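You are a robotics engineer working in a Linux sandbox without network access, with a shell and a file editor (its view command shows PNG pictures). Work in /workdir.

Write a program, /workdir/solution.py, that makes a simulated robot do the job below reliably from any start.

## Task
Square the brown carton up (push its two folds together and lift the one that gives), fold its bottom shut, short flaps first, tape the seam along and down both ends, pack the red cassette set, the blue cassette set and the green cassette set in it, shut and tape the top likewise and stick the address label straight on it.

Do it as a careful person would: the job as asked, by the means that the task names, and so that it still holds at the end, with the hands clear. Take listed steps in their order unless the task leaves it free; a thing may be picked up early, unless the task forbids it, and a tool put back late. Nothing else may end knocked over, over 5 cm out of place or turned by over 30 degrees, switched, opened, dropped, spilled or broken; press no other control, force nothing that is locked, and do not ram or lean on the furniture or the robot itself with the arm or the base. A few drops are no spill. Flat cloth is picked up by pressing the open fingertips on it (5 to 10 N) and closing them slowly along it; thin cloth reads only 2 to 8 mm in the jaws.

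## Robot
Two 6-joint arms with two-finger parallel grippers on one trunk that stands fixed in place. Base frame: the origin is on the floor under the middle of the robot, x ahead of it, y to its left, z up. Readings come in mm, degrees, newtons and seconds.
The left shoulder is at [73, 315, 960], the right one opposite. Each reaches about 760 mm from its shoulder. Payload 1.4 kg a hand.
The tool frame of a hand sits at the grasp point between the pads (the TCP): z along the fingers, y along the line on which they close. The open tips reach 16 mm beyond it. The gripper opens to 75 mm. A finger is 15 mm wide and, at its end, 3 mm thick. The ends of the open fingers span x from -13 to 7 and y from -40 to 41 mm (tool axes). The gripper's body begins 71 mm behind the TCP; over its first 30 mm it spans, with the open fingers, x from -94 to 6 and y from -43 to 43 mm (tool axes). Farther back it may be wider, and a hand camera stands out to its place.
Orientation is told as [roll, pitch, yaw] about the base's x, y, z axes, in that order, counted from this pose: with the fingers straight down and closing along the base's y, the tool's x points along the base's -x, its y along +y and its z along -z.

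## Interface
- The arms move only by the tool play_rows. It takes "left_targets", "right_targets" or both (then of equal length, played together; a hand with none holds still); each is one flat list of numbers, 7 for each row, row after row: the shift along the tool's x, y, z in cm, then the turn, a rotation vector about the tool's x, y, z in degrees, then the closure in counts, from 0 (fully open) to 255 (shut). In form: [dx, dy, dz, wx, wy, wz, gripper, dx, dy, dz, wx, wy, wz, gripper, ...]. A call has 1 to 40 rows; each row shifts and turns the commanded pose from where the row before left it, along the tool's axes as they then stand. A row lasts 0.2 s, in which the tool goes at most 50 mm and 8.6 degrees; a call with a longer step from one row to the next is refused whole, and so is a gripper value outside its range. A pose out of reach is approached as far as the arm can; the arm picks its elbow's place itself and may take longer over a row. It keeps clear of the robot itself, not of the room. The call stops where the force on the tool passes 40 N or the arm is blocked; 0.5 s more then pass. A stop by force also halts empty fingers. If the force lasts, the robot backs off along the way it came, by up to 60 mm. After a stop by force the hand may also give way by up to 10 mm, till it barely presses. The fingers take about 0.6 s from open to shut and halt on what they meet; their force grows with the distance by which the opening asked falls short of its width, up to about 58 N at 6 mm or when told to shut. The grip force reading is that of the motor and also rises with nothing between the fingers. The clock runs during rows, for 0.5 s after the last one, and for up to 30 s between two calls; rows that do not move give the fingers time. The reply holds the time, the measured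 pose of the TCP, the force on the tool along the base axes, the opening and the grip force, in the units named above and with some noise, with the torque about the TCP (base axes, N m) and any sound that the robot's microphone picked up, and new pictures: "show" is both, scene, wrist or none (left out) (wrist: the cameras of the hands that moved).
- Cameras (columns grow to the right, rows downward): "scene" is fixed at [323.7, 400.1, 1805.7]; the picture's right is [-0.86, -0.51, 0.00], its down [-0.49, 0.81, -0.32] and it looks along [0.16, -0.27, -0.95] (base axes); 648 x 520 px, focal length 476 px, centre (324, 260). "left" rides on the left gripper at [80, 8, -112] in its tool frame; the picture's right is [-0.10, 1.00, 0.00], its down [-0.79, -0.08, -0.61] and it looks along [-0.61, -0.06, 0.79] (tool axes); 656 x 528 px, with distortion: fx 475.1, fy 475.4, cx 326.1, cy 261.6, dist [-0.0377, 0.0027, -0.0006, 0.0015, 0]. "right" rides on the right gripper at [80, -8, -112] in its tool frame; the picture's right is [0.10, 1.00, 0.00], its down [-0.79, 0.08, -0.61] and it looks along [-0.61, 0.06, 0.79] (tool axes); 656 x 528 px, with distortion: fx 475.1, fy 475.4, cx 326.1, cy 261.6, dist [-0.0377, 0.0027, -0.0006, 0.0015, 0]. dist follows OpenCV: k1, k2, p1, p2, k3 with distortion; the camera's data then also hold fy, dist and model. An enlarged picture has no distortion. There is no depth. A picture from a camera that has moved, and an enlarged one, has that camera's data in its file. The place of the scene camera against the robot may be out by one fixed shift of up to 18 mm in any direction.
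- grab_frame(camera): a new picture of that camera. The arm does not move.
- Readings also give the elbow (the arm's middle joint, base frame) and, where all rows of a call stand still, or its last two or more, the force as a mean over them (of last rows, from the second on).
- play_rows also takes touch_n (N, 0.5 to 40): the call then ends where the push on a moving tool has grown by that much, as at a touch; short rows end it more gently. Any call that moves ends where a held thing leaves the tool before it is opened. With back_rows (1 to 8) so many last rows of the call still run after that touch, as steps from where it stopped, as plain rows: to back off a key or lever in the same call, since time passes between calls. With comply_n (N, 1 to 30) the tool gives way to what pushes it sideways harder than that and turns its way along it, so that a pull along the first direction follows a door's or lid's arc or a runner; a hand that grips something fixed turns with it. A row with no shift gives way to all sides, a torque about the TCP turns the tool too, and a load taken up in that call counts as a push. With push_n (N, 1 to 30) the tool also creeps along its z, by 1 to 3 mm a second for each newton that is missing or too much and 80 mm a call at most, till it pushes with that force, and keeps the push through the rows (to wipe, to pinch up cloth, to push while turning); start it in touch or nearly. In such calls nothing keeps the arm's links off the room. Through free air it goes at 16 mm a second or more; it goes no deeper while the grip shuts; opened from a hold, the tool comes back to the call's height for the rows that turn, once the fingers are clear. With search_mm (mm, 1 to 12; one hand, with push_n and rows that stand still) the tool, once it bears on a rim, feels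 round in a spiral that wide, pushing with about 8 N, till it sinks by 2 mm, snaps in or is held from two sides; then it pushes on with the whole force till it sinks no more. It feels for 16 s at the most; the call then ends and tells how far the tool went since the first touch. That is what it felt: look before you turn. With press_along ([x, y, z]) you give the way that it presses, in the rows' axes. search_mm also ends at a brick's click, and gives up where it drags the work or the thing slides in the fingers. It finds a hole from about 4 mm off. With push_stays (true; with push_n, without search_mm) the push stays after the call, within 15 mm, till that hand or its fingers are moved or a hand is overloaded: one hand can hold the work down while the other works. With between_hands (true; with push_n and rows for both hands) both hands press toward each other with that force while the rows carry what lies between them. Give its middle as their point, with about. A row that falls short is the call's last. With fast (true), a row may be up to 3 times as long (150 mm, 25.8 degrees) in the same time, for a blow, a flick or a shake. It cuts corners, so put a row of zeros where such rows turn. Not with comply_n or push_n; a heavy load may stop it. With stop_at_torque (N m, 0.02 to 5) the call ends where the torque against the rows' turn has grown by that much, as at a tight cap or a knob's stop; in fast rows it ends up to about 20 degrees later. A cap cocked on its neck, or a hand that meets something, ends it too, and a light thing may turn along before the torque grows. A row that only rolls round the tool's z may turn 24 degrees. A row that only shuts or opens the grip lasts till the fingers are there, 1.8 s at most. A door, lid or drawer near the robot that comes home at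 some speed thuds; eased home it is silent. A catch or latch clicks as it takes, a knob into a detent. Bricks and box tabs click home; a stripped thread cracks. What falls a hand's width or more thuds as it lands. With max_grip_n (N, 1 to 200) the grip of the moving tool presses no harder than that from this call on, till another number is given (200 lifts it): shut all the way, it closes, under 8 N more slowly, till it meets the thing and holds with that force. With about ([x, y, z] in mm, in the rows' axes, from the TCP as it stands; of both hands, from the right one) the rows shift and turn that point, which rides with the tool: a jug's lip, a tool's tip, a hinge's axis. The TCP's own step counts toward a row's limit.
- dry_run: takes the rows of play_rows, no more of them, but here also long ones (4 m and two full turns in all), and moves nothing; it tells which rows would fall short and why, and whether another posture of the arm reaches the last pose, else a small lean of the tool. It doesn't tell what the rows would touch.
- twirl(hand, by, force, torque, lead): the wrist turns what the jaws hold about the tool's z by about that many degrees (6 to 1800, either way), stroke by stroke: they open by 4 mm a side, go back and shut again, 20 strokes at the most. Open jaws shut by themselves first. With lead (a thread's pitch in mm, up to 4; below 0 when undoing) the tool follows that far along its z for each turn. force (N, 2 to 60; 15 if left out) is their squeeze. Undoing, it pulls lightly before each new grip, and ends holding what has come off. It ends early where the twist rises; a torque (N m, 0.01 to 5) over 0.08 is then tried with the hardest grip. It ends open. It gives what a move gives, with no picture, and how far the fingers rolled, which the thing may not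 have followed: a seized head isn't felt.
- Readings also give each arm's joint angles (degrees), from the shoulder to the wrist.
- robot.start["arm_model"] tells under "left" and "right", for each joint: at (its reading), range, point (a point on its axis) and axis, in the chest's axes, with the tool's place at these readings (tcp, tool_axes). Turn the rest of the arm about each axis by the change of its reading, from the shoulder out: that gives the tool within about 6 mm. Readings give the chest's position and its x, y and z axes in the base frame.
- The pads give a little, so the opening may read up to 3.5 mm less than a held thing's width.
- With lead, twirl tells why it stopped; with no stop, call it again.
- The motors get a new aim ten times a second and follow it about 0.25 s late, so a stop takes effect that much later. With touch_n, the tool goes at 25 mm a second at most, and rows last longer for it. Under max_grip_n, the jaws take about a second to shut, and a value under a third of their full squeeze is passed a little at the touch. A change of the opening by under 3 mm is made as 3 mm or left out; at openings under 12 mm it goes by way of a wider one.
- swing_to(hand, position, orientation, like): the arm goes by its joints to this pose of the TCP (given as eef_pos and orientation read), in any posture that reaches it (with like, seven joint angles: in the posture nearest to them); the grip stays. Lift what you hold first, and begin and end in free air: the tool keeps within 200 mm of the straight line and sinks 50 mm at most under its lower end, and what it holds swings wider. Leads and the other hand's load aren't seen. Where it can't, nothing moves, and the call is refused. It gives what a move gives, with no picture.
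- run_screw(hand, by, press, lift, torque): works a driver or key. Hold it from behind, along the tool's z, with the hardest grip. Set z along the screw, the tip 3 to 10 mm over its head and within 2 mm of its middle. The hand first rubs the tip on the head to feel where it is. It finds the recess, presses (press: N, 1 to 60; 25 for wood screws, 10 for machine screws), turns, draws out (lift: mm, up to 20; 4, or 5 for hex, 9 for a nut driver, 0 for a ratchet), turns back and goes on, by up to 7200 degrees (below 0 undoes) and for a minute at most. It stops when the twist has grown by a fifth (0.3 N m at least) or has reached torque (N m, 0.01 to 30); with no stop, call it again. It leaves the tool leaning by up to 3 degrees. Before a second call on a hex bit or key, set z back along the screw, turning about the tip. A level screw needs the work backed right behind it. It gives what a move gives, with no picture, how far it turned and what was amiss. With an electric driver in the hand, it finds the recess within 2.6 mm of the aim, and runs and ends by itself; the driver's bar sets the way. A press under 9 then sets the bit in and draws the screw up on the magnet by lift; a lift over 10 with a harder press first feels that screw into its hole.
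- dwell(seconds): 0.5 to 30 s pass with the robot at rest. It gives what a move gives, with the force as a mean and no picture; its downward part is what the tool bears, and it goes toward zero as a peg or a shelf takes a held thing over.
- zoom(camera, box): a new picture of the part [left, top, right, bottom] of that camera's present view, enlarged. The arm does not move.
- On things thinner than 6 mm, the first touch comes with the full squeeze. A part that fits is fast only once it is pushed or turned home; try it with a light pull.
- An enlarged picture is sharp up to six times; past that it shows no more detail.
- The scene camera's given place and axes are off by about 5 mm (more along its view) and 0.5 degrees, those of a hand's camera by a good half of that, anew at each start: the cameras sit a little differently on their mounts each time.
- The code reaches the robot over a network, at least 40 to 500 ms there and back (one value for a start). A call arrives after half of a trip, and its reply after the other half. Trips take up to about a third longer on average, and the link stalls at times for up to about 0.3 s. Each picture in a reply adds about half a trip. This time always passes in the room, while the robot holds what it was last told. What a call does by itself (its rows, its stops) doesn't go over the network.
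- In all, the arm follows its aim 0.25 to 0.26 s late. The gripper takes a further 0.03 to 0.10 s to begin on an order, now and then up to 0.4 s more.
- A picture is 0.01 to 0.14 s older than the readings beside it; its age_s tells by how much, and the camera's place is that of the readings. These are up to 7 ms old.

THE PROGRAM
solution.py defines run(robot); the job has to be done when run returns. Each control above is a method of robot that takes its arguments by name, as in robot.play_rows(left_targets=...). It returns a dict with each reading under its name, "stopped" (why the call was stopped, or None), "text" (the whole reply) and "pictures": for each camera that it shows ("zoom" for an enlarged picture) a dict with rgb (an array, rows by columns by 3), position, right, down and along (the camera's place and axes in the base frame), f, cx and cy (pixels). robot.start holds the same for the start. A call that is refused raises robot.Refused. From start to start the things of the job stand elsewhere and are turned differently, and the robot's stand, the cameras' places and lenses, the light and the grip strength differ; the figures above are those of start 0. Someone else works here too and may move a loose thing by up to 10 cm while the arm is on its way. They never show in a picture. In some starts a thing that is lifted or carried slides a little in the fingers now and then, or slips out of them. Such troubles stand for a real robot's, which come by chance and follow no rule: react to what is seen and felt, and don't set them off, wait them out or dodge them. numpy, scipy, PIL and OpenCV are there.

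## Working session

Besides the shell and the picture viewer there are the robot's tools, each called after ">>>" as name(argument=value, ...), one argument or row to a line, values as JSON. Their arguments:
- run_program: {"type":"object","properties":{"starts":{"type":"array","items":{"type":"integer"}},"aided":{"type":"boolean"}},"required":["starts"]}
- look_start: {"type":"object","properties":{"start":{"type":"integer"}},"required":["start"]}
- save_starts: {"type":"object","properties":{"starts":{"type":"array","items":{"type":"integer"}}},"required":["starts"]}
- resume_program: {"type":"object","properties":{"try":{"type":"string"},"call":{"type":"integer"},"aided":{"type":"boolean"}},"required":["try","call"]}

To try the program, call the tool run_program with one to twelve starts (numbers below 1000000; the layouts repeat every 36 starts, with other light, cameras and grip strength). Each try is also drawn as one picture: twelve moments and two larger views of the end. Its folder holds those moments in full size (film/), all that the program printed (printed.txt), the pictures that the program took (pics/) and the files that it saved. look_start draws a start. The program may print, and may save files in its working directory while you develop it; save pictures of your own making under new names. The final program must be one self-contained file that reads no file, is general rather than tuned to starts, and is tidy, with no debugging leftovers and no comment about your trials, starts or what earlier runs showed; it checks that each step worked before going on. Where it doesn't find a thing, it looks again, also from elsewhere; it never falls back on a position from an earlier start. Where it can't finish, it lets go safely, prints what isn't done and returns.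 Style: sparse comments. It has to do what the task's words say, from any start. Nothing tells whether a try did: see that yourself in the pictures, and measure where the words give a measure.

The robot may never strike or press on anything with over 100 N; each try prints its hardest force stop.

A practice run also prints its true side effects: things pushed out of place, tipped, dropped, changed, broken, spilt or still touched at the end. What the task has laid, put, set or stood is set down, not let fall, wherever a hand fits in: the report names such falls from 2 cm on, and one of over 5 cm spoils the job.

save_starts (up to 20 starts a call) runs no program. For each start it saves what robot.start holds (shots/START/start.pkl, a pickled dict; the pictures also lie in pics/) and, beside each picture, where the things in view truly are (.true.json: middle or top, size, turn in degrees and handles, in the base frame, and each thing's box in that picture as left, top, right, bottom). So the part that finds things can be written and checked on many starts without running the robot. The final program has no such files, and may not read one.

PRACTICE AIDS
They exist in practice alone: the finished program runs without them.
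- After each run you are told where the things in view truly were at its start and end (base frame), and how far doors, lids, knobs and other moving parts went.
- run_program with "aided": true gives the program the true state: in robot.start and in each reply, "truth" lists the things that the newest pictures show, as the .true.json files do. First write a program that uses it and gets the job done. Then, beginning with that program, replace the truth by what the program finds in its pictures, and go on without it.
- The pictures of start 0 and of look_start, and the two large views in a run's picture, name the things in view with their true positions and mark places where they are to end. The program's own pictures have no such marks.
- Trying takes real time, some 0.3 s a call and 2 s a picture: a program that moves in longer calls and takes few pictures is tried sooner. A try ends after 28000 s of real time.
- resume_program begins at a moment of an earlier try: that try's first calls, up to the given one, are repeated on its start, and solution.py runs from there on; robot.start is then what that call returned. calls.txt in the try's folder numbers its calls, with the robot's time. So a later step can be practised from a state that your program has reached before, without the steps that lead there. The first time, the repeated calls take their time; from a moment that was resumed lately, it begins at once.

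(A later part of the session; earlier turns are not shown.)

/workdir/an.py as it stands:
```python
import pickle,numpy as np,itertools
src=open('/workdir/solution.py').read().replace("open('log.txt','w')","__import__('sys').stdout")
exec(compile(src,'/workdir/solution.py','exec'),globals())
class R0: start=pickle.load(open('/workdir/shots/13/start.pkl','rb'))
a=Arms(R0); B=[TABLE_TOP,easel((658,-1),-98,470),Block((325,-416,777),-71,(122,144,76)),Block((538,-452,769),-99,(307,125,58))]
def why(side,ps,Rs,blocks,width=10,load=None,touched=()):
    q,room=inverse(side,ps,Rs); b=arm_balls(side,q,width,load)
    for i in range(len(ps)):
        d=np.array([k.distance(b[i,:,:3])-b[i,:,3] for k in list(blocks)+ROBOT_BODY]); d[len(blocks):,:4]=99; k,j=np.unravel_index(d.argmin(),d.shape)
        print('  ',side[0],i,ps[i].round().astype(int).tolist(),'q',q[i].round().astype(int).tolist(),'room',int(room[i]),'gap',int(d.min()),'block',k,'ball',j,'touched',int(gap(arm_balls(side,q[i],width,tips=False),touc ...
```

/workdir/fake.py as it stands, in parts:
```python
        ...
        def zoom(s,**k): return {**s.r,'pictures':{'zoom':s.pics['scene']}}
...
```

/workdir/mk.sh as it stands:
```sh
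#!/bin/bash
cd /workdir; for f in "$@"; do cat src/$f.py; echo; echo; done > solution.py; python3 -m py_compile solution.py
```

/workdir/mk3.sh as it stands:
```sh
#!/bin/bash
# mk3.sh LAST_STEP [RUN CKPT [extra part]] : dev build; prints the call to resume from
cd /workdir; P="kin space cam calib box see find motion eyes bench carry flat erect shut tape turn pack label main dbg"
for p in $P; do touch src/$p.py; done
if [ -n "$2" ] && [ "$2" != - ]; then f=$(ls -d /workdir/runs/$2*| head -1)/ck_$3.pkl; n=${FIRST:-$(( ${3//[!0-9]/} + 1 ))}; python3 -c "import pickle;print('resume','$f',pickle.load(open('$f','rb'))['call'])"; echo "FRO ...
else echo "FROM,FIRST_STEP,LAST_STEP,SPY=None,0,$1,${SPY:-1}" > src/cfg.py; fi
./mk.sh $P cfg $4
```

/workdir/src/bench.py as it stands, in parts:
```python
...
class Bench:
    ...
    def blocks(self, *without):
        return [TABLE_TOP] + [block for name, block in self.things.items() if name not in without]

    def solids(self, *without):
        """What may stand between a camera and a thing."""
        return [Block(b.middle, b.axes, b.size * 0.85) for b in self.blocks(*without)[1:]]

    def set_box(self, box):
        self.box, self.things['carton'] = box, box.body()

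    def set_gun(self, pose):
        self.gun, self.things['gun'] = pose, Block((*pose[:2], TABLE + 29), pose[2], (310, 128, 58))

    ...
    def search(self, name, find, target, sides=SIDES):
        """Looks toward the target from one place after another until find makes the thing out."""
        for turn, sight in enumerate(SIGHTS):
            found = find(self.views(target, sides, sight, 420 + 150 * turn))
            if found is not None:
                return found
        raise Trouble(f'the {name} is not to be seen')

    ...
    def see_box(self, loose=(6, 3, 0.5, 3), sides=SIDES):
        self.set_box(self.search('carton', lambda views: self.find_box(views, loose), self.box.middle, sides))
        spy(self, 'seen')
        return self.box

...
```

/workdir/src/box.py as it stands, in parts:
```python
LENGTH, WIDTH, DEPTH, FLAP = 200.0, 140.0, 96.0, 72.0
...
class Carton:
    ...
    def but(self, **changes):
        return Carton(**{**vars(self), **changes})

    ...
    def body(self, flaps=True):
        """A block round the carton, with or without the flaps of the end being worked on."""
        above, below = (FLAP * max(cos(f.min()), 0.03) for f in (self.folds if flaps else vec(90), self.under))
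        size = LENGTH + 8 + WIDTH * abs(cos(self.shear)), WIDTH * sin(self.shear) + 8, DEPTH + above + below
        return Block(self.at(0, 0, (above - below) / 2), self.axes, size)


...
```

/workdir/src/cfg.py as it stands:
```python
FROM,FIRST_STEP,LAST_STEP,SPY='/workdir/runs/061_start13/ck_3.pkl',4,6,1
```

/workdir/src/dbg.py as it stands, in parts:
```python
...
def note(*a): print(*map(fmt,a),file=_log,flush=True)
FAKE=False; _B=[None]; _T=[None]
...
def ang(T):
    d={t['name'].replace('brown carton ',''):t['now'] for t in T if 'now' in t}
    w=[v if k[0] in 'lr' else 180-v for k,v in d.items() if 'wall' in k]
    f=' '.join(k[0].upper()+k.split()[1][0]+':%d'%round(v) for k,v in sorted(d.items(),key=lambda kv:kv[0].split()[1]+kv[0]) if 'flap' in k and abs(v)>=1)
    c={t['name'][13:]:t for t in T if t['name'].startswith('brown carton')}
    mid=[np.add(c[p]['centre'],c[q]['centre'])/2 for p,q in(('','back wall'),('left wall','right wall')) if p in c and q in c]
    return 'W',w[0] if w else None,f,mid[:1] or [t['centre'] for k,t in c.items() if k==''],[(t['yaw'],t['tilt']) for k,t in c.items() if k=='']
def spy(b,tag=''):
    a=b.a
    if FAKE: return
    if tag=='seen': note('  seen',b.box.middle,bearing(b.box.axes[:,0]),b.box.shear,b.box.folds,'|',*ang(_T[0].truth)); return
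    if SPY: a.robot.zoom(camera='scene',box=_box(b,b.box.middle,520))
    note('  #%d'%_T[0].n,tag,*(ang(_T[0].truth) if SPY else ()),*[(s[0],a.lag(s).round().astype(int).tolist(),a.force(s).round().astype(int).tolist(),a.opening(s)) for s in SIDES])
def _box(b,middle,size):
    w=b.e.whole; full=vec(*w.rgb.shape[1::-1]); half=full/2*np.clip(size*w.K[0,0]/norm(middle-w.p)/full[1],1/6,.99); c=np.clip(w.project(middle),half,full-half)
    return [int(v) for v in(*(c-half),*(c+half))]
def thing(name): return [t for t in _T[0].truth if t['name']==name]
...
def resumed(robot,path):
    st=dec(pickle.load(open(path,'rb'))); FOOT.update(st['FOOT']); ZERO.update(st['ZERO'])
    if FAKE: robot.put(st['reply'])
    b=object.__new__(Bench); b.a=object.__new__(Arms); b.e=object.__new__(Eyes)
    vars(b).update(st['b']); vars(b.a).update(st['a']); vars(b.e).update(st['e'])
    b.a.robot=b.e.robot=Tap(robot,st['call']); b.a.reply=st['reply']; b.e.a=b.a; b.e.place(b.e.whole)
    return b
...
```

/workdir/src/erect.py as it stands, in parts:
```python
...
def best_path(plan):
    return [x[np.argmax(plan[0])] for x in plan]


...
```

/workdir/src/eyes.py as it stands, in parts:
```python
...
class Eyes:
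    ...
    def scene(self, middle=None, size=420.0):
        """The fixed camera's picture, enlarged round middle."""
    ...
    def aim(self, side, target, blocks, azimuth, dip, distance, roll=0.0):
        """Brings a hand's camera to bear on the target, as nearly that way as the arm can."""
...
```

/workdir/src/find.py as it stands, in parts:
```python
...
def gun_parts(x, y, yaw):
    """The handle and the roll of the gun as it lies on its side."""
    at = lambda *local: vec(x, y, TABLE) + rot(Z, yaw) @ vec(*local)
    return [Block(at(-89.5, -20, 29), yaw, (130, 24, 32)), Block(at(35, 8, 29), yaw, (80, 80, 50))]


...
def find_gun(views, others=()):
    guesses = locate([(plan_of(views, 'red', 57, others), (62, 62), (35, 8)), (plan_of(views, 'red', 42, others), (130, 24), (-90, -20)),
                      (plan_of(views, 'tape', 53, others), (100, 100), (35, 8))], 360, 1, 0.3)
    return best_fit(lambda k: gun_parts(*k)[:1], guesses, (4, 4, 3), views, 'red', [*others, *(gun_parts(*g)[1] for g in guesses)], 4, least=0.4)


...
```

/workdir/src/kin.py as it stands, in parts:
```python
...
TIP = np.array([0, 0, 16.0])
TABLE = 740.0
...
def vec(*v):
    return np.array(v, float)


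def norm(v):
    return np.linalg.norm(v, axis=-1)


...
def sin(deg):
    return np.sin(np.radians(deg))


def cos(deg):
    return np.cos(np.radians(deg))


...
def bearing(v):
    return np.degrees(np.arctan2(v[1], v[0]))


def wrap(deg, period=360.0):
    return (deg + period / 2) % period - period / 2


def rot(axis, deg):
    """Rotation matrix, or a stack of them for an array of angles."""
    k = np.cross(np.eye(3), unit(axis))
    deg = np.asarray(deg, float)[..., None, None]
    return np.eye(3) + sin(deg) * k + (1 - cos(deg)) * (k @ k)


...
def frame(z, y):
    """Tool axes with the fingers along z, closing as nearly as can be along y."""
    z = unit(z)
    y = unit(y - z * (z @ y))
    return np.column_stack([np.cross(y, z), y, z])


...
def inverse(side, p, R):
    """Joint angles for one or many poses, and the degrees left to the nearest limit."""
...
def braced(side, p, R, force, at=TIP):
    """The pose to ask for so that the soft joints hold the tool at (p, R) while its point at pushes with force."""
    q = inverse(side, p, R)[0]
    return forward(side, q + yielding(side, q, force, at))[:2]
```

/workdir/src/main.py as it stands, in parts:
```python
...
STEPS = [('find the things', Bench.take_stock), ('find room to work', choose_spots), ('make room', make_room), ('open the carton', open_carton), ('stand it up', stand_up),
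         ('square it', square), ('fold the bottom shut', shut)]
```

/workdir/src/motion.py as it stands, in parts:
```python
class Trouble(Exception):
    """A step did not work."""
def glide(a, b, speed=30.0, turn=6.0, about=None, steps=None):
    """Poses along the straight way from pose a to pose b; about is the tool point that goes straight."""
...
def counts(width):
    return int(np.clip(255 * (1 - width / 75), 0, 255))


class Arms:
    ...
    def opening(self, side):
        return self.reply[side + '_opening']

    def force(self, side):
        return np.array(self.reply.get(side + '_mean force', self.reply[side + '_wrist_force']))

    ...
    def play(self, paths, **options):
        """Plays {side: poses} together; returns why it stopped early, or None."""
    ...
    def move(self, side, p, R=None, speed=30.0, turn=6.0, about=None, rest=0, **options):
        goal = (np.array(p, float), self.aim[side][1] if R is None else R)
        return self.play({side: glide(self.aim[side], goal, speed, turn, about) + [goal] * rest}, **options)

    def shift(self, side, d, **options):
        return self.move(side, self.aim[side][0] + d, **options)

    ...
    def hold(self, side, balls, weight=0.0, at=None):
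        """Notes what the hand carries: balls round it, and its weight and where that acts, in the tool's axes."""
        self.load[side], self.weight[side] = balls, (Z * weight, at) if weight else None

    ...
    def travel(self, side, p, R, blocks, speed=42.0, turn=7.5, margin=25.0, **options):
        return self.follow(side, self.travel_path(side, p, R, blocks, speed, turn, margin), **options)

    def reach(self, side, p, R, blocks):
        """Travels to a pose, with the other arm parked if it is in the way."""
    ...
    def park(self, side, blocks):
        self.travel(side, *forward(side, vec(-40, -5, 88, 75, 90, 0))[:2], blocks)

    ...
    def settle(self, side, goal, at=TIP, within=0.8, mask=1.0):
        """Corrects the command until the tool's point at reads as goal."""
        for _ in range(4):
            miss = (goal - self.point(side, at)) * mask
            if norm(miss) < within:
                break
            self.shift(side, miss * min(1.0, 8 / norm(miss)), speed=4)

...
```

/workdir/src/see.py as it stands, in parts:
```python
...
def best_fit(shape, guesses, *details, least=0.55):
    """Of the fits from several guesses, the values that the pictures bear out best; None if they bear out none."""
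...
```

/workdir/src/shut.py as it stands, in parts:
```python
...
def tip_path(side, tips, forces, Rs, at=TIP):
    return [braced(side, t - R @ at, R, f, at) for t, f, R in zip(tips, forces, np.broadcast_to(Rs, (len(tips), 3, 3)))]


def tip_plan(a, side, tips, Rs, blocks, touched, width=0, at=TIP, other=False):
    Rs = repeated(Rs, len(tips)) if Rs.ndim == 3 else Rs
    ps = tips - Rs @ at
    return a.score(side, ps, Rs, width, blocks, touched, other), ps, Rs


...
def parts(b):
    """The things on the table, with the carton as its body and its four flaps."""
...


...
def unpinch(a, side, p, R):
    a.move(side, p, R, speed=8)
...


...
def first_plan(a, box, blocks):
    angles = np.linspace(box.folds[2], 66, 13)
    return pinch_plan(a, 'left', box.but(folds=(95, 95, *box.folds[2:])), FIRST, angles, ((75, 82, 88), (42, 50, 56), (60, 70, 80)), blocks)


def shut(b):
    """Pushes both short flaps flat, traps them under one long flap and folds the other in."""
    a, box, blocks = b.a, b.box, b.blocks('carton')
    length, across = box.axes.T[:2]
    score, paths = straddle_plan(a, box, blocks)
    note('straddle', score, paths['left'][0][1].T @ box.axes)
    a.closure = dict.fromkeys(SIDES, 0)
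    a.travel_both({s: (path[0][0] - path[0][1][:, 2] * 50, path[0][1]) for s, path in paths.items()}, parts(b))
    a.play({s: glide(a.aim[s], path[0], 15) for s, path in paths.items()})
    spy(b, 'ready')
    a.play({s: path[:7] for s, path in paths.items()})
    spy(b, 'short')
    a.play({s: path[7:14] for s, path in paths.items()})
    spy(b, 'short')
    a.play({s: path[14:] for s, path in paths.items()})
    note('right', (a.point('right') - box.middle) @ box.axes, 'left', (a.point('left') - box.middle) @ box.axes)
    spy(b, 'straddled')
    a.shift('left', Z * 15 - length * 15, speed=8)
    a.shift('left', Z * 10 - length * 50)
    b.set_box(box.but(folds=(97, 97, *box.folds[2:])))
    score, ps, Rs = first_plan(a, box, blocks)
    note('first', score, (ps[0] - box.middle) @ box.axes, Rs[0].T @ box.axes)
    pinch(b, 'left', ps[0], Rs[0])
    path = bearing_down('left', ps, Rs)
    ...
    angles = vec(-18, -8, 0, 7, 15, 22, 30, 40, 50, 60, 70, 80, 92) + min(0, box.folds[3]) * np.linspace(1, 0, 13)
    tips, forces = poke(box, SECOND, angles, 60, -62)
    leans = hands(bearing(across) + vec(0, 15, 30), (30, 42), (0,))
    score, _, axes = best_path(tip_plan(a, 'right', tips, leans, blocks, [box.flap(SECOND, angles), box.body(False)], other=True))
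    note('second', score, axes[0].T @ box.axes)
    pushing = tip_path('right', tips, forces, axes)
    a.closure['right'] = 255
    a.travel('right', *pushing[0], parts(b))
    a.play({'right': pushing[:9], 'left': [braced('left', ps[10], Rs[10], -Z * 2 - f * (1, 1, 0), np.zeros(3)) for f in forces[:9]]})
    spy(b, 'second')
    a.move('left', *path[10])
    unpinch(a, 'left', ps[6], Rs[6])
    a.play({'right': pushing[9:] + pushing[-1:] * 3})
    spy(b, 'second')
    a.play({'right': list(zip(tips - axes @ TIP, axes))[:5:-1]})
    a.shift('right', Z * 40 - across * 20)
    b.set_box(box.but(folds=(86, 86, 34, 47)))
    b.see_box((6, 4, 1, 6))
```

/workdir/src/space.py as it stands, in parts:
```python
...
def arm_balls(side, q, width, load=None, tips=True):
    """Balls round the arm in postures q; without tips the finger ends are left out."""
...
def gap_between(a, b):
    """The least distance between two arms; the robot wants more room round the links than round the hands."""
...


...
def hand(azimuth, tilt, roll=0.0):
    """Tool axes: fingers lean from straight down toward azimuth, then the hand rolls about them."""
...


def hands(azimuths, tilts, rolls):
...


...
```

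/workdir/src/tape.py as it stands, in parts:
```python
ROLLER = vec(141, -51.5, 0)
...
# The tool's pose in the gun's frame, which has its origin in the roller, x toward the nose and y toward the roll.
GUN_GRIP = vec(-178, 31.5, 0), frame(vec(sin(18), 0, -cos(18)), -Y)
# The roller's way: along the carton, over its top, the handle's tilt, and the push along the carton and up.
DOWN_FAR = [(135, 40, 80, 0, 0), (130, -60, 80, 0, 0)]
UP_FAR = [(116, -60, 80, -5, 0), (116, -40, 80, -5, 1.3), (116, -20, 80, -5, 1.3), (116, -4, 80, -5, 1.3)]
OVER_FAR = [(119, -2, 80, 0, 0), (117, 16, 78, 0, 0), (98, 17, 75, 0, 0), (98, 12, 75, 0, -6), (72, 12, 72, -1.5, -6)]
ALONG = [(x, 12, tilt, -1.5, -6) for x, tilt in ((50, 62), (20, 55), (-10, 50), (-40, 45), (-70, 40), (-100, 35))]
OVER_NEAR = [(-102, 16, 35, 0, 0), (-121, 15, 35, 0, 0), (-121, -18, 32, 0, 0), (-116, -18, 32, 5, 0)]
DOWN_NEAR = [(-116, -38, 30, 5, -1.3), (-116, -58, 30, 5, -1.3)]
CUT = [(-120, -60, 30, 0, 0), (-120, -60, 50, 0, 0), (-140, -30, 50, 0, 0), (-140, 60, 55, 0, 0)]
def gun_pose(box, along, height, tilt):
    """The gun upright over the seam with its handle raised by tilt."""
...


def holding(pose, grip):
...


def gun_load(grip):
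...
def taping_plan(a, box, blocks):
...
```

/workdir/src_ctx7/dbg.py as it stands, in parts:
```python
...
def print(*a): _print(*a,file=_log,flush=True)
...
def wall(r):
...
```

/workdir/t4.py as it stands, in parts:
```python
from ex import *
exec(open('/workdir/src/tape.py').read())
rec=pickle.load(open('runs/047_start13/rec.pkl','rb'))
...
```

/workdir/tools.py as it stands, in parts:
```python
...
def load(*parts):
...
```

```bash
cd /workdir && python3 - <<'E'
s=open('src/shut.py').read()
a=s.index("    a.play({'right': pushing[:9]"); z=s.index("    a.play({'right': list(zip(tips - axes @ TIP")
s=s[:a]+'''    holding_back = [braced('left', ps[10], Rs[10], -Z * 2 - f * (1, 1, 0), np.zeros(3)) for f in forces]
    a.play({'right': pushing + pushing[-1:] * 3, 'left': holding_back})
    spy(b, 'second')
    unpinch(a, 'left', ps[6], Rs[6])
'''+s[z:]
s=s.replace('''    spy(b, 'ready')
    a.play({s: path[:7] for s, path in paths.items()})
    spy(b, 'short')
    a.play({s: path[7:14] for s, path in paths.items()})
    spy(b, 'short')
    a.play({s: path[14:] for s, path in paths.items()})
''','''    a.play(paths)
''')
s=s.replace("folds=(86, 86, 34, 47)))\n    b.see_box((6, 4, 1, 6))","folds=(85, 85, 30, 44)))\n    b.see_box((8, 5, 1, 8))")
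s=s.replace("angles = np.linspace(box.folds[2], 66, 13)","angles = np.linspace(box.folds[2], 70, 13)")
open('src/shut.py','w').write(s)

s=open('src/tape.py').read()
s=s.replace('''GUN_GRIP = vec(-178, 31.5, 0), frame(vec(sin(18), 0, -cos(18)), -Y)
''','''GUN_GRIP = vec(-178, 31.5, 0), frame(vec(sin(18), 0, -cos(18)), -Y)
GUN_WEIGHT, GUN_MIDDLE, GUN_SAG = 4.5, vec(-120, 38, -3), 3.0
''')
s+='''

def gun_on_table(b):
    return vec(*b.gun[:2], TABLE + 29) + rot(Z, b.gun[2]) @ ROLLER, rot(Z, b.gun[2])


def gun_again(b, views):
    """Where the gun lies now, first sought where it lay."""
    others = b.solids('gun')
    pose = best_fit(lambda k: gun_parts(*k)[:1], [b.gun], (4, 4, 2), views, 'red', [*others, gun_parts(*b.gun)[1]], 4, least=0.6)
    return find_gun(views, others) if pose is None else pose


def carry_gun(a, grip):
    a.hold('right', gun_load(grip), GUN_WEIGHT, (GUN_MIDDLE - grip[0]) @ grip[1])


def take_gun(b):
    """Lifts the gun by its handle; returns the tool's pose in the gun's frame."""
    a = b.a
    for _ in range(5):
        old, (p, R) = b.gun, holding(gun_on_table(b), GUN_GRIP)
        a.closure['right'] = counts(60)
        a.reach('right', p + Z * 75, R, b.blocks())
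        pose = gun_again(b, [b.e.hand('right'), b.e.scene(p, 450)])
        note('gun', old, pose)
        b.set_gun(b.search('tape gun', lambda views: gun_again(b, views), p, ['right']) if pose is None else pose)
        if pose is None or norm(b.gun - old) > 12:
            continue
        p, R = holding(gun_on_table(b), GUN_GRIP)
        a.move('right', p + Z * 45, R)
        a.move('right', p, speed=12)
        a.settle('right', p, np.zeros(3), 1.5)
        if 17 < a.grip('right', 0, max_grip_n=200) < 28:
            grip = GUN_GRIP[0], rot(Y, -GUN_SAG) @ GUN_GRIP[1]
            carry_gun(a, grip)
            if not (a.shift('right', Z * 30, speed=8) or a.shift('right', Z * 90, speed=15) or a.opening('right') < 15):
                del b.things['gun']
                return grip
            a.hold('right', None)
        a.grip('right', 60)
        a.move('right', p + Z * 75, R)
    raise Trouble('the tape gun could not be gripped')


def put_gun_back(b, grip):
    a, (p, R) = b.a, holding(gun_on_table(b), grip)
    a.reach('right', p + Z * 50, R, b.blocks())
    a.move('right', p + Z * 8, speed=12)
    a.shift('right', -Z * 6, speed=3)
    a.hold('right', None)
    a.play({'right': [(p - Z, R)] * 2})
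    a.grip('right', 56)
    a.shift('right', Z * 80)
    b.set_gun(b.gun)


def gun_path(box, grip, way):
    """The hand's poses that take the roller along a way."""
    at = -grip[0] @ grip[1]
    stops = [braced('right', *holding(gun_pose(box, *k[:3]), grip), box.axes[:, 0] * k[3] + Z * k[4], at) for k in way]
    return stops[:1] + [pose for ends in zip(stops, stops[1:]) for pose in glide(*ends, 8, 4, at)]


def hold_shut(b):
    """Presses both long flaps flat with the open left hand."""
    a, box = b.a, b.box
    length, across = box.axes.T[:2]
    side = 0.5 * FLAP * (sin(box.folds[3]) - sin(box.folds[2]))
    heights, widths = vec(135, 105, 90, 75, 64, 56, 51, 50), vec(75, 75, 75, 70, 62, 54, 48, 48)
    tips = np.array([box.at(-20, side * share, h) for share, h in zip(np.clip((heights - 60) / 45, 0, 1), heights)])
    leans = np.array([frame(length * sin(t) - Z * cos(t), across) for t in (35, 45, 25)])
    score, _, axes = best_path(tip_plan(a, 'left', tips, leans, b.blocks('carton'), [box.body(False)], 75, other=True))
    note('hold', score, axes[0].T @ box.axes)
    path = tip_path('left', tips, np.outer((0, 0, 3, 7, 10, 11, 12, 12), -Z), axes)
    a.closure['left'] = 0
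    a.travel('left', *path[0], parts(b))
    a.play({'left': [(*pose, counts(width)) for pose, width in zip(path, widths) for _ in range(2)]})
    b.set_box(box.but(folds=(90, 90, 90, 90)))


def press_seam(b, grip):
    """Holds the carton down by its taped top, clear of the gun's way down the near wall."""
    a, box = b.a, b.box
    tips = np.array([box.at(50, 0, h) for h in (95, 50)])
    leans = hands(bearing(-box.axes[:, 1]) + np.arange(-90, 61, 15), (10, 20, 30, 40, 50), range(-180, 180, 30))
    score, ps, Rs = tip_plan(a, 'left', tips, leans, b.blocks('carton'), [box.body(False)])
    gunning = [holding(gun_pose(box, *k[:3]), grip) for k in ALONG[-1:] + DOWN_NEAR[-1:] + CUT[1::2]]
    right = arm_balls('right', inverse('right', *map(np.array, zip(*gunning)))[0], 22, a.load['right'])
    apart = np.array([gap_between(balls, right).min() for balls in arm_balls('left', inverse('left', ps[:, 1], Rs[:, 1])[0], 0)])
    best = np.argmax(np.minimum(np.minimum(score, 10), apart / 2 - 3) - 6 * Rs[:, 0, 2, 2])
    note('seam', score[best], apart[best], Rs[best, 0].T @ box.axes)
    a.closure['left'] = 255
    a.travel('left', ps[best, 0], Rs[best, 0], b.blocks())
    a.move('left', ps[best, 1] + Z * 8, speed=12)
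    a.move('left', *braced('left', ps[best, 1], Rs[best, 1], -Z * 13), speed=4)


def tape(b):
    """Lays one strip up the far wall, along the seam and down the near wall."""
    a, grip = b.a, take_gun(b)
    length = b.box.axes[:, 0]
    gspy(b, grip, 'lifted')
    a.reach('right', *gun_path(b.box, grip, DOWN_FAR)[0], parts(b))
    b.e.hand('left'), b.e.scene(b.box.at(130, 0, 150), 450)
    gspy(b, grip, 'hover')
    hold_shut(b)
    spy(b, 'held')
    b.e.hand('left'), b.e.scene(b.box.at(80, 0, 100), 450)
    box = b.box
    for way in (DOWN_FAR, DOWN_FAR[1:] + UP_FAR[:1], UP_FAR, UP_FAR[-1:] + OVER_FAR[:3], OVER_FAR[2:]):
        a.play({'right': gun_path(box, grip, way)})
        gspy(b, grip, way[-1])
    a.shift('left', Z * 22, speed=5)
    a.shift('left', Z * 50 - length * 30)
    spy(b, 'let go')
    a.travel('left', box.at(-20, 230, 190), a.aim['left'][1], b.blocks())
    a.play({'right': gun_path(box, grip, OVER_FAR[-1:] + ALONG)})
    gspy(b, grip, ALONG[-1])
    press_seam(b, grip)
    spy(b, 'pressed')
    for way in (ALONG[-1:] + OVER_NEAR[:3], OVER_NEAR[2:], OVER_NEAR[3:] + DOWN_NEAR, DOWN_NEAR[-1:] + CUT):
        a.play({'right': gun_path(box, grip, way)})
        gspy(b, grip, way[-1])
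    a.shift('left', Z * 25, speed=6)
    a.shift('left', Z * 50)
    a.park('left', b.blocks())
    put_gun_back(b, grip)
    b.see_box((8, 5, 1, 4))
'''
open('src/tape.py','w').write(s)
s=open('src/main.py').read()
s=s.replace("('fold the bottom shut', shut)]","('fold the bottom shut', shut), ('tape the bottom', tape)]")
open('src/main.py','w').write(s)
s=open('src/dbg.py').read()
s=s.replace("def _box(b,","""def gspy(b,grip,tag=''):
    if FAKE: return
    a=b.a; p,R=a.pose('right'); G=R@grip[1].T; p=p-G@grip[0]; box=b.box; loc=lambda p,m,A:((p-m)@A-vec(0,0,49.5)).round().astype(int).tolist(); out=[]
    if SPY:
        a.robot.zoom(camera='scene',box=_box(b,(box.middle+p)/2,600)); t=thing('red tape gun'); W=ang(_T[0].truth)
        if t and W[3] and W[4]:
            d=t[0]['tilt']-np.degrees(np.arccos(G[2,2])); GT=rot(np.cross(Z,G[:,2]),d)@G; yaw=bearing(box.axes[:,0]); yaw+=wrap(W[4][0][0]-yaw,180)
            out=['true',loc(np.array(t[0]['centre'])+GT@ROLLER,W[3][0],rot(Z,yaw)),'dtilt',d,W[2],W[3][0],W[4][0][0]]
    note('  #%d'%_T[0].n,tag,'roller',loc(p,box.middle,box.axes),*out,'F',(a.force('right')@box.axes).round(),(a.force('left')@box.axes).round(),a.opening('right'))
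def _box(b,""")
open('src/dbg.py','w').write(s)
E
./mk3.sh 7 063 5; OMP_NUM_THREADS=1 python3 fake.py 13 | tail -22
```

```text
resume /workdir/runs/063_start13/ck_5.pkl 273
right [ -0.4 -27.5  36. ] left [-74.6   3.   25.1]
first 5.9 [-72.5  74.8  97.9] [[-0.17 -0.06 -0.98] [-0.    1.   -0.06] [ 0.98 -0.01 -0.17]]
second 11.3 [[ 0.37 -0.64 -0.67] [-0.87 -0.5   0.  ] [-0.33  0.58 -0.74]]
>> 7 tape the bottom
gun [ 524.  -459.   -99.7] [ 524.  -459.   -99.7]
hold 15.0 [[-0.82  0.   -0.57] [ 0.    1.   -0.  ] [ 0.57 -0.   -0.82]]
Traceback (most recent call last):
  File "/workdir/solution.py", line 2084, in run
    note('>>',i,name); step(b); save(b,i)
                       ~~~~^^^
  File "/workdir/solution.py", line 1930, in tape
    a.travel('left', box.at(-20, 230, 190), a.aim['left'][1], b.blocks())
    ~~~~~~~~^^^^^^^^^^^^^^^^^^^^^^^^^^^^^^^^^^^^^^^^^^^^^^^^^^^^^^^^^^^^^
  File "/workdir/solution.py", line 905, in travel
    return self.follow(side, self.travel_path(side, p, R, blocks, speed, turn, margin), **options)
                             ~~~~~~~~~~~~~~~~^^^^^^^^^^^^^^^^^^^^^^^^^^^^^^^^^^^^^^^^^
  File "/workdir/solution.py", line 893, in travel_path
    raise Trouble(f'the {side} arm cannot get to its place')
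Trouble: the left arm cannot get to its place


13 Trouble('the left arm cannot get to its place') 2s cpu 473s sim 0 !!
```

```bash
cd /workdir && sed -i "s/    a.travel('left', box.at(-20, 230, 190), a.aim\['left'\]\[1\], b.blocks())/    a.park('left', b.blocks())/" src/tape.py && ./mk3.sh 7 063 5; OMP_NUM_THREADS=1 python3 fake.py 13 | tail -12
```

```text
resume /workdir/runs/063_start13/ck_5.pkl 273
>> 6 fold the bottom shut
straddle 9.4 [[-0.59  0.   -0.81] [ 0.    1.   -0.  ] [ 0.81 -0.   -0.59]]
right [ -0.4 -27.5  36. ] left [-74.6   3.   25.1]
first 5.9 [-72.5  74.8  97.9] [[-0.17 -0.06 -0.98] [-0.    1.   -0.06] [ 0.98 -0.01 -0.17]]
second 11.3 [[ 0.37 -0.64 -0.67] [-0.87 -0.5   0.  ] [-0.33  0.58 -0.74]]
>> 7 tape the bottom
gun [ 524.  -459.   -99.7] [ 524.  -459.   -99.7]
hold 15.0 [[-0.82  0.   -0.57] [ 0.    1.   -0.  ] [ 0.57 -0.   -0.82]]
seam -1.2 6.8 [[ 0.32 -0.56  0.77] [-0.87 -0.5  -0.  ] [ 0.38 -0.66 -0.64]]

13 ok 2s cpu 528s sim 0 !!
```

```bash
cd /workdir && cat > t7.py <<'E'
from an import *
b=resumed(R0,'/workdir/runs/063_start13/ck_5.pkl'); a=b.a
grip=GUN_GRIP[0], rot(Y, -GUN_SAG) @ GUN_GRIP[1]; load=gun_load(grip)
for box in (b.box.but(folds=[90]*4),b.box.but(folds=[90]*4,under=[90]*4,middle=b.box.middle-Z*69), b.packing_spot.but(folds=[90]*4)):
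  gunning = [holding(gun_pose(box, *k[:3]), grip) for k in ALONG[-1:] + DOWN_NEAR[-1:] + CUT[1::2]]
  right = arm_balls('right', inverse('right', *map(np.array, zip(*gunning)))[0], 22, load)
  print(box.middle,taping_plan(a,box,b.blocks('carton')))
  for x in (20,50,80):
    tips = np.array([box.at(x, 0, h) for h in (80, 50)])
    W=np.array(list(itertools.product(np.arange(-90, 91, 15), (0,10, 20, 30, 40, 50,60), range(-180, 180, 30))))
    leans = hand(bearing(-box.axes[:, 1])+W[:,0],W[:,1],W[:,2])
    score, ps, Rs = tip_plan(a, 'left', tips, leans, b.blocks('carton'), [box.body(False)])
    left=arm_balls('left', inverse('left', ps[:, 1], Rs[:, 1])[0], 0)
    apart = np.array([gap_between(balls, right) for balls in left])
    tot=np.minimum(np.minimum(score, 10), apart.min(1) / 2 - 3)
    for i in np.argsort(-tot)[:2]:
        k=apart[i].argmin(); d=norm(left[i][:,None,:3]-right[k][None,:,:3])-left[i][:,3:]-right[k][:,3]
        print('  ',x,W[i],round(score[i]),apart[i].round(),np.unravel_index(d.argmin(),d.shape),inverse('left',ps[i,1],Rs[i,1])[0].round())
E
python3 t7.py | sed 's/np.int64//g'
```

```text
[464.1 -55.6 859. ] [15.]
   20 [  30   50 -150] 1 [12. 13. 16. 33.] ((3), (59)) [24. 59. 52. 53. 42. 81.]
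   20 [  30   60 -120] 1 [ 7. 10. 11. 17.] ((32), (60)) [23. 63. 49. 47. 32. 54.]
   50 [  45   60 -120] 1 [ 5. 21.  7. 19.] ((32), (61)) [25. 53. 71. 16. 41. 79.]
   50 [  60   60 -120] -1 [ 6. 35.  8. 11.] ((32), (61)) [27. 43. 92. -7. 53. 95.]
   80 [  45   60 -120] 1 [ 5.  6.  8. 25.] ((3), (58)) [26. 61. 57. 22. 41. 80.]
   80 [ 45  60 -90] 8 [ 4.  1.  3. 21.] ((2), (59)) [26. 63. 48. 28. 42. 50.]
[464.1 -55.6 790. ] [1.6]
   20 [  30   40 -180] 7 [10. 49. 42. 16.] ((2), (59)) [ 26.  58.  65.  44.  52. 110.]
   20 [  45   40 -150] 8 [23. 62. 29.  9.] ((3), (59)) [27. 51. 78. 27. 57. 99.]
   50 [  30   60 -120] 1 [16. 12. 21. 32.] ((1), (59)) [24. 81. 29. 48. 32. 56.]
   50 [  45   50 -150] 0 [11. 50. 46. 16.] ((2), (59)) [ 26.  57.  75.  17.  49. 103.]
   80 [  30   60 -180] 0 [ 7. 17. 17. 30.] ((2), (59)) [ 25.  76.  43.  37.  33. 117.]
   80 [  60   50 -120] 7 [ 5. 48. 41.  5.] ((2), (59)) [29. 57. 74.  7. 59. 91.]
[ 440. -120.  790.] [8.2]
   20 [  45   60 -150] -6 [-10.  40.  23.   2.] ((3), (59)) [31. 64. 69. 16. 36. 98.]
   20 [  45   50 -150] 0 [-11.  39.  23.  -8.] ((3), (59)) [32. 63. 61. 31. 45. 93.]
   50 [  60   60 -120] -1 [ -6.  33.   8. -15.] ((4), (58)) [34. 61. 75. -3. 47. 89.]
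   50 [  60   60 -150] -2 [ -0.  15.   6. -18.] ((4), (58)) [ 34.  59.  82.  -9.  48. 119.]
   80 [  45   60 -150] -6 [-24. -21. -22.  -2.] ((3), (58)) [ 33.  83.  31.  32.  37. 101.]
   80 [  60   60 -150] -3 [-25.  25.   9. -22.] ((3), (59)) [ 36.  65.  70.  -3.  49. 120.]
```

```bash
cd /workdir && ls && wc -l src/*.py && cat mk3.sh && cat src/tape.py
```

```text
__pycache__
a1.py
an.py
c0.py
c1.py
c10.py
c11.py
c2.py
c3.py
c4.py
c5.py
c6.py
c7.py
c8.py
c9.py
cal1.py
cal13.pkl
cal2.pkl
cal24.pkl
cal7.pkl
crop.py
d1.py
d2.py
d3.py
d4.py
dry.pkl
ex.py
fake.py
flex.pkl
g1.py
g2.py
g3.py
k1.py
l1.py
last.sh
lay.py
lays.py
log.sh
log.txt
mk.sh
mk2.sh
mk3.sh
mont.py
pics
res.py
runs
shots
show.py
solution.py
src
src_ctx5
src_ctx7
start0
t1.py
t2.py
t3.py
t4.py
t5.py
t6.py
t7.py
tab.py
tables.pkl
tools.py
top.py
    83 src/bench.py
    65 src/box.py
   102 src/calib.py
    57 src/cam.py
    81 src/carry.py
     1 src/cfg.py
    87 src/dbg.py
    95 src/erect.py
   119 src/eyes.py
    76 src/find.py
   285 src/flat.py
   158 src/kin.py
     0 src/label.py
    25 src/main.py
   293 src/motion.py
     0 src/pack.py
     1 src/res.py
   133 src/see.py
   114 src/shut.py
    94 src/shut_old.py
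    89 src/space.py
   228 src/steps.py
   164 src/tape.py
    24 src/tape_old.py
    24 src/turn.py
    11 src/x0.py
    30 src/x1.py
     5 src/x10.py
    16 src/x2.py
    23 src/x3.py
    16 src/x4.py
    37 src/x5.py
    50 src/x6.py
    30 src/x7.py
    20 src/x8.py
    22 src/x9.py
    31 src/x_basic.py
  2689 total
#!/bin/bash
# mk3.sh LAST_STEP [RUN CKPT [extra part]] : dev build; prints the call to resume from
cd /workdir; P="kin space cam calib box see find motion eyes bench carry flat erect shut tape turn pack label main dbg"
for p in $P; do touch src/$p.py; done
if [ -n "$2" ] && [ "$2" != - ]; then f=$(ls -d /workdir/runs/$2*| head -1)/ck_$3.pkl; n=${FIRST:-$(( ${3//[!0-9]/} + 1 ))}; python3 -c "import pickle;print('resume','$f',pickle.load(open('$f','rb'))['call'])"; echo "FROM,FIRST_STEP,LAST_STEP,SPY='$f',$n,$1,${SPY:-1}" > src/cfg.py
else echo "FROM,FIRST_STEP,LAST_STEP,SPY=None,0,$1,${SPY:-1}" > src/cfg.py; fi
./mk.sh $P cfg $4
ROLLER = vec(141, -51.5, 0)
GUN_BALLS = np.array([(0, 0, z, 13) for z in (-16, 0, 16)] + [(x, 31.5, 0, 15) for x in (-175, -225, -255, -282)]
                     + [(-106 + 28 * cos(t), 60 + 28 * sin(t), 0, 30) for t in range(0, 360, 45)]
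                     + [(-25, 20, 0, 28), (-50, 30, 0, 28), (-145, 70, -20, 12)])
# The tool's pose in the gun's frame, which has its origin in the roller, x toward the nose and y toward the roll.
GUN_GRIP = vec(-178, 31.5, 0), frame(vec(sin(18), 0, -cos(18)), -Y)
GUN_WEIGHT, GUN_MIDDLE, GUN_SAG = 4.5, vec(-120, 38, -3), 3.0
# The roller's way: along the carton, over its top, the handle's tilt, and the push along the carton and up.
DOWN_FAR = [(135, 40, 80, 0, 0), (130, -60, 80, 0, 0)]
UP_FAR = [(116, -60, 80, -5, 0), (116, -40, 80, -5, 1.3), (116, -20, 80, -5, 1.3), (116, -4, 80, -5, 1.3)]
OVER_FAR = [(119, -2, 80, 0, 0), (117, 16, 78, 0, 0), (98, 17, 75, 0, 0), (98, 12, 75, 0, -6), (72, 12, 72, -1.5, -6)]
ALONG = [(x, 12, tilt, -1.5, -6) for x, tilt in ((50, 62), (20, 55), (-10, 50), (-40, 45), (-70, 40), (-100, 35))]
OVER_NEAR = [(-102, 16, 35, 0, 0), (-121, 15, 35, 0, 0), (-121, -18, 32, 0, 0), (-116, -18, 32, 5, 0)]
DOWN_NEAR = [(-116, -38, 30, 5, -1.3), (-116, -58, 30, 5, -1.3)]
CUT = [(-120, -60, 30, 0, 0), (-120, -60, 50, 0, 0), (-140, -30, 50, 0, 0), (-140, 60, 55, 0, 0)]


def gun_pose(box, along, height, tilt):
    """The gun upright over the seam with its handle raised by tilt."""
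    length = box.axes[:, 0]
    return box.at(along, 0, DEPTH / 2 + 1.5 + height), np.column_stack([length, Z, np.cross(length, Z)]) @ rot(Z, -tilt)


def holding(pose, grip):
    return pose[0] + pose[1] @ grip[0], pose[1] @ grip[1]


def gun_load(grip):
    return np.column_stack([(GUN_BALLS[:, :3] - grip[0]) @ grip[1], GUN_BALLS[:, 3]])


def taping_plan(a, box, blocks):
    way = DOWN_FAR + OVER_FAR[3:] + ALONG[1::2] + OVER_NEAR[2:3] + DOWN_NEAR[1:] + CUT[1:]
    ps, Rs = map(np.array, zip(*(holding(gun_pose(box, *k[:3]), GUN_GRIP) for k in way)))
    return a.score('right', ps[None], Rs[None], 22, blocks, [box.body(False)], False, gun_load(GUN_GRIP))


def gun_on_table(b):
    return vec(*b.gun[:2], TABLE + 29) + rot(Z, b.gun[2]) @ ROLLER, rot(Z, b.gun[2])


def gun_again(b, views):
    """Where the gun lies now, first sought where it lay."""
    others = b.solids('gun')
    pose = best_fit(lambda k: gun_parts(*k)[:1], [b.gun], (4, 4, 2), views, 'red', [*others, gun_parts(*b.gun)[1]], 4, least=0.6)
    return find_gun(views, others) if pose is None else pose


def carry_gun(a, grip):
    a.hold('right', gun_load(grip), GUN_WEIGHT, (GUN_MIDDLE - grip[0]) @ grip[1])


def take_gun(b):
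    """Lifts the gun by its handle; returns the tool's pose in the gun's frame."""
    a = b.a
    for _ in range(5):
        old, (p, R) = b.gun, holding(gun_on_table(b), GUN_GRIP)
        a.closure['right'] = counts(60)
        a.reach('right', p + Z * 75, R, b.blocks())
        pose = gun_again(b, [b.e.hand('right'), b.e.scene(p, 450)])
        note('gun', old, pose)
        b.set_gun(b.search('tape gun', lambda views: gun_again(b, views), p, ['right']) if pose is None else pose)
        if pose is None or norm(b.gun - old) > 12:
            continue
        p, R = holding(gun_on_table(b), GUN_GRIP)
        a.move('right', p + Z * 45, R)
        a.move('right', p, speed=12)
        a.settle('right', p, np.zeros(3), 1.5)
        if 17 < a.grip('right', 0, max_grip_n=200) < 28:
            grip = GUN_GRIP[0], rot(Y, -GUN_SAG) @ GUN_GRIP[1]
            carry_gun(a, grip)
            if not (a.shift('right', Z * 30, speed=8) or a.shift('right', Z * 90, speed=15) or a.opening('right') < 15):
                del b.things['gun']
                return grip
            a.hold('right', None)
        a.grip('right', 60)
        a.move('right', p + Z * 75, R)
    raise Trouble('the tape gun could not be gripped')


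def put_gun_back(b, grip):
    a, (p, R) = b.a, holding(gun_on_table(b), grip)
    a.reach('right', p + Z * 50, R, b.blocks())
    a.move('right', p + Z * 8, speed=12)
    a.shift('right', -Z * 6, speed=3)
    a.hold('right', None)
    a.play({'right': [(p - Z, R)] * 2})
    a.grip('right', 56)
    a.shift('right', Z * 80)
    b.set_gun(b.gun)


def gun_path(box, grip, way):
    """The hand's poses that take the roller along a way."""
    at = -grip[0] @ grip[1]
    stops = [braced('right', *holding(gun_pose(box, *k[:3]), grip), box.axes[:, 0] * k[3] + Z * k[4], at) for k in way]
    return stops[:1] + [pose for ends in zip(stops, stops[1:]) for pose in glide(*ends, 8, 4, at)]


def hold_shut(b):
    """Presses both long flaps flat with the open left hand."""
    a, box = b.a, b.box
    length, across = box.axes.T[:2]
    side = 0.5 * FLAP * (sin(box.folds[3]) - sin(box.folds[2]))
    heights, widths = vec(135, 105, 90, 75, 64, 56, 51, 50), vec(75, 75, 75, 70, 62, 54, 48, 48)
    tips = np.array([box.at(-20, side * share, h) for share, h in zip(np.clip((heights - 60) / 45, 0, 1), heights)])
    leans = np.array([frame(length * sin(t) - Z * cos(t), across) for t in (35, 45, 25)])
    score, _, axes = best_path(tip_plan(a, 'left', tips, leans, b.blocks('carton'), [box.body(False)], 75, other=True))
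    note('hold', score, axes[0].T @ box.axes)
    path = tip_path('left', tips, np.outer((0, 0, 3, 7, 10, 11, 12, 12), -Z), axes)
    a.closure['left'] = 0
    a.travel('left', *path[0], parts(b))
    a.play({'left': [(*pose, counts(width)) for pose, width in zip(path, widths) for _ in range(2)]})
    b.set_box(box.but(folds=(90, 90, 90, 90)))


def press_seam(b, grip):
    """Holds the carton down by its taped top, clear of the gun's way down the near wall."""
    a, box = b.a, b.box
    tips = np.array([box.at(50, 0, h) for h in (95, 50)])
    leans = hands(bearing(-box.axes[:, 1]) + np.arange(-90, 61, 15), (10, 20, 30, 40, 50), range(-180, 180, 30))
    score, ps, Rs = tip_plan(a, 'left', tips, leans, b.blocks('carton'), [box.body(False)])
    gunning = [holding(gun_pose(box, *k[:3]), grip) for k in ALONG[-1:] + DOWN_NEAR[-1:] + CUT[1::2]]
    right = arm_balls('right', inverse('right', *map(np.array, zip(*gunning)))[0], 22, a.load['right'])
    apart = np.array([gap_between(balls, right).min() for balls in arm_balls('left', inverse('left', ps[:, 1], Rs[:, 1])[0], 0)])
    best = np.argmax(np.minimum(np.minimum(score, 10), apart / 2 - 3) - 6 * Rs[:, 0, 2, 2])
    note('seam', score[best], apart[best], Rs[best, 0].T @ box.axes)
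    a.closure['left'] = 255
    a.travel('left', ps[best, 0], Rs[best, 0], b.blocks())
    a.move('left', ps[best, 1] + Z * 8, speed=12)
    a.move('left', *braced('left', ps[best, 1], Rs[best, 1], -Z * 13), speed=4)


def tape(b):
    """Lays one strip up the far wall, along the seam and down the near wall."""
    a, grip = b.a, take_gun(b)
    length = b.box.axes[:, 0]
    gspy(b, grip, 'lifted')
    a.reach('right', *gun_path(b.box, grip, DOWN_FAR)[0], parts(b))
    b.e.hand('left'), b.e.scene(b.box.at(130, 0, 150), 450)
    gspy(b, grip, 'hover')
    hold_shut(b)
    spy(b, 'held')
    b.e.hand('left'), b.e.scene(b.box.at(80, 0, 100), 450)
    box = b.box
    for way in (DOWN_FAR, DOWN_FAR[1:] + UP_FAR[:1], UP_FAR, UP_FAR[-1:] + OVER_FAR[:3], OVER_FAR[2:]):
        a.play({'right': gun_path(box, grip, way)})
        gspy(b, grip, way[-1])
    a.shift('left', Z * 22, speed=5)
    a.shift('left', Z * 50 - length * 30)
    spy(b, 'let go')
    a.park('left', b.blocks())
    a.play({'right': gun_path(box, grip, OVER_FAR[-1:] + ALONG)})
    gspy(b, grip, ALONG[-1])
    press_seam(b, grip)
    spy(b, 'pressed')
    for way in (ALONG[-1:] + OVER_NEAR[:3], OVER_NEAR[2:], OVER_NEAR[3:] + DOWN_NEAR, DOWN_NEAR[-1:] + CUT):
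        a.play({'right': gun_path(box, grip, way)})
        gspy(b, grip, way[-1])
    a.shift('left', Z * 25, speed=6)
    a.shift('left', Z * 50)
    a.park('left', b.blocks())
    put_gun_back(b, grip)
    b.see_box((8, 5, 1, 4))
```

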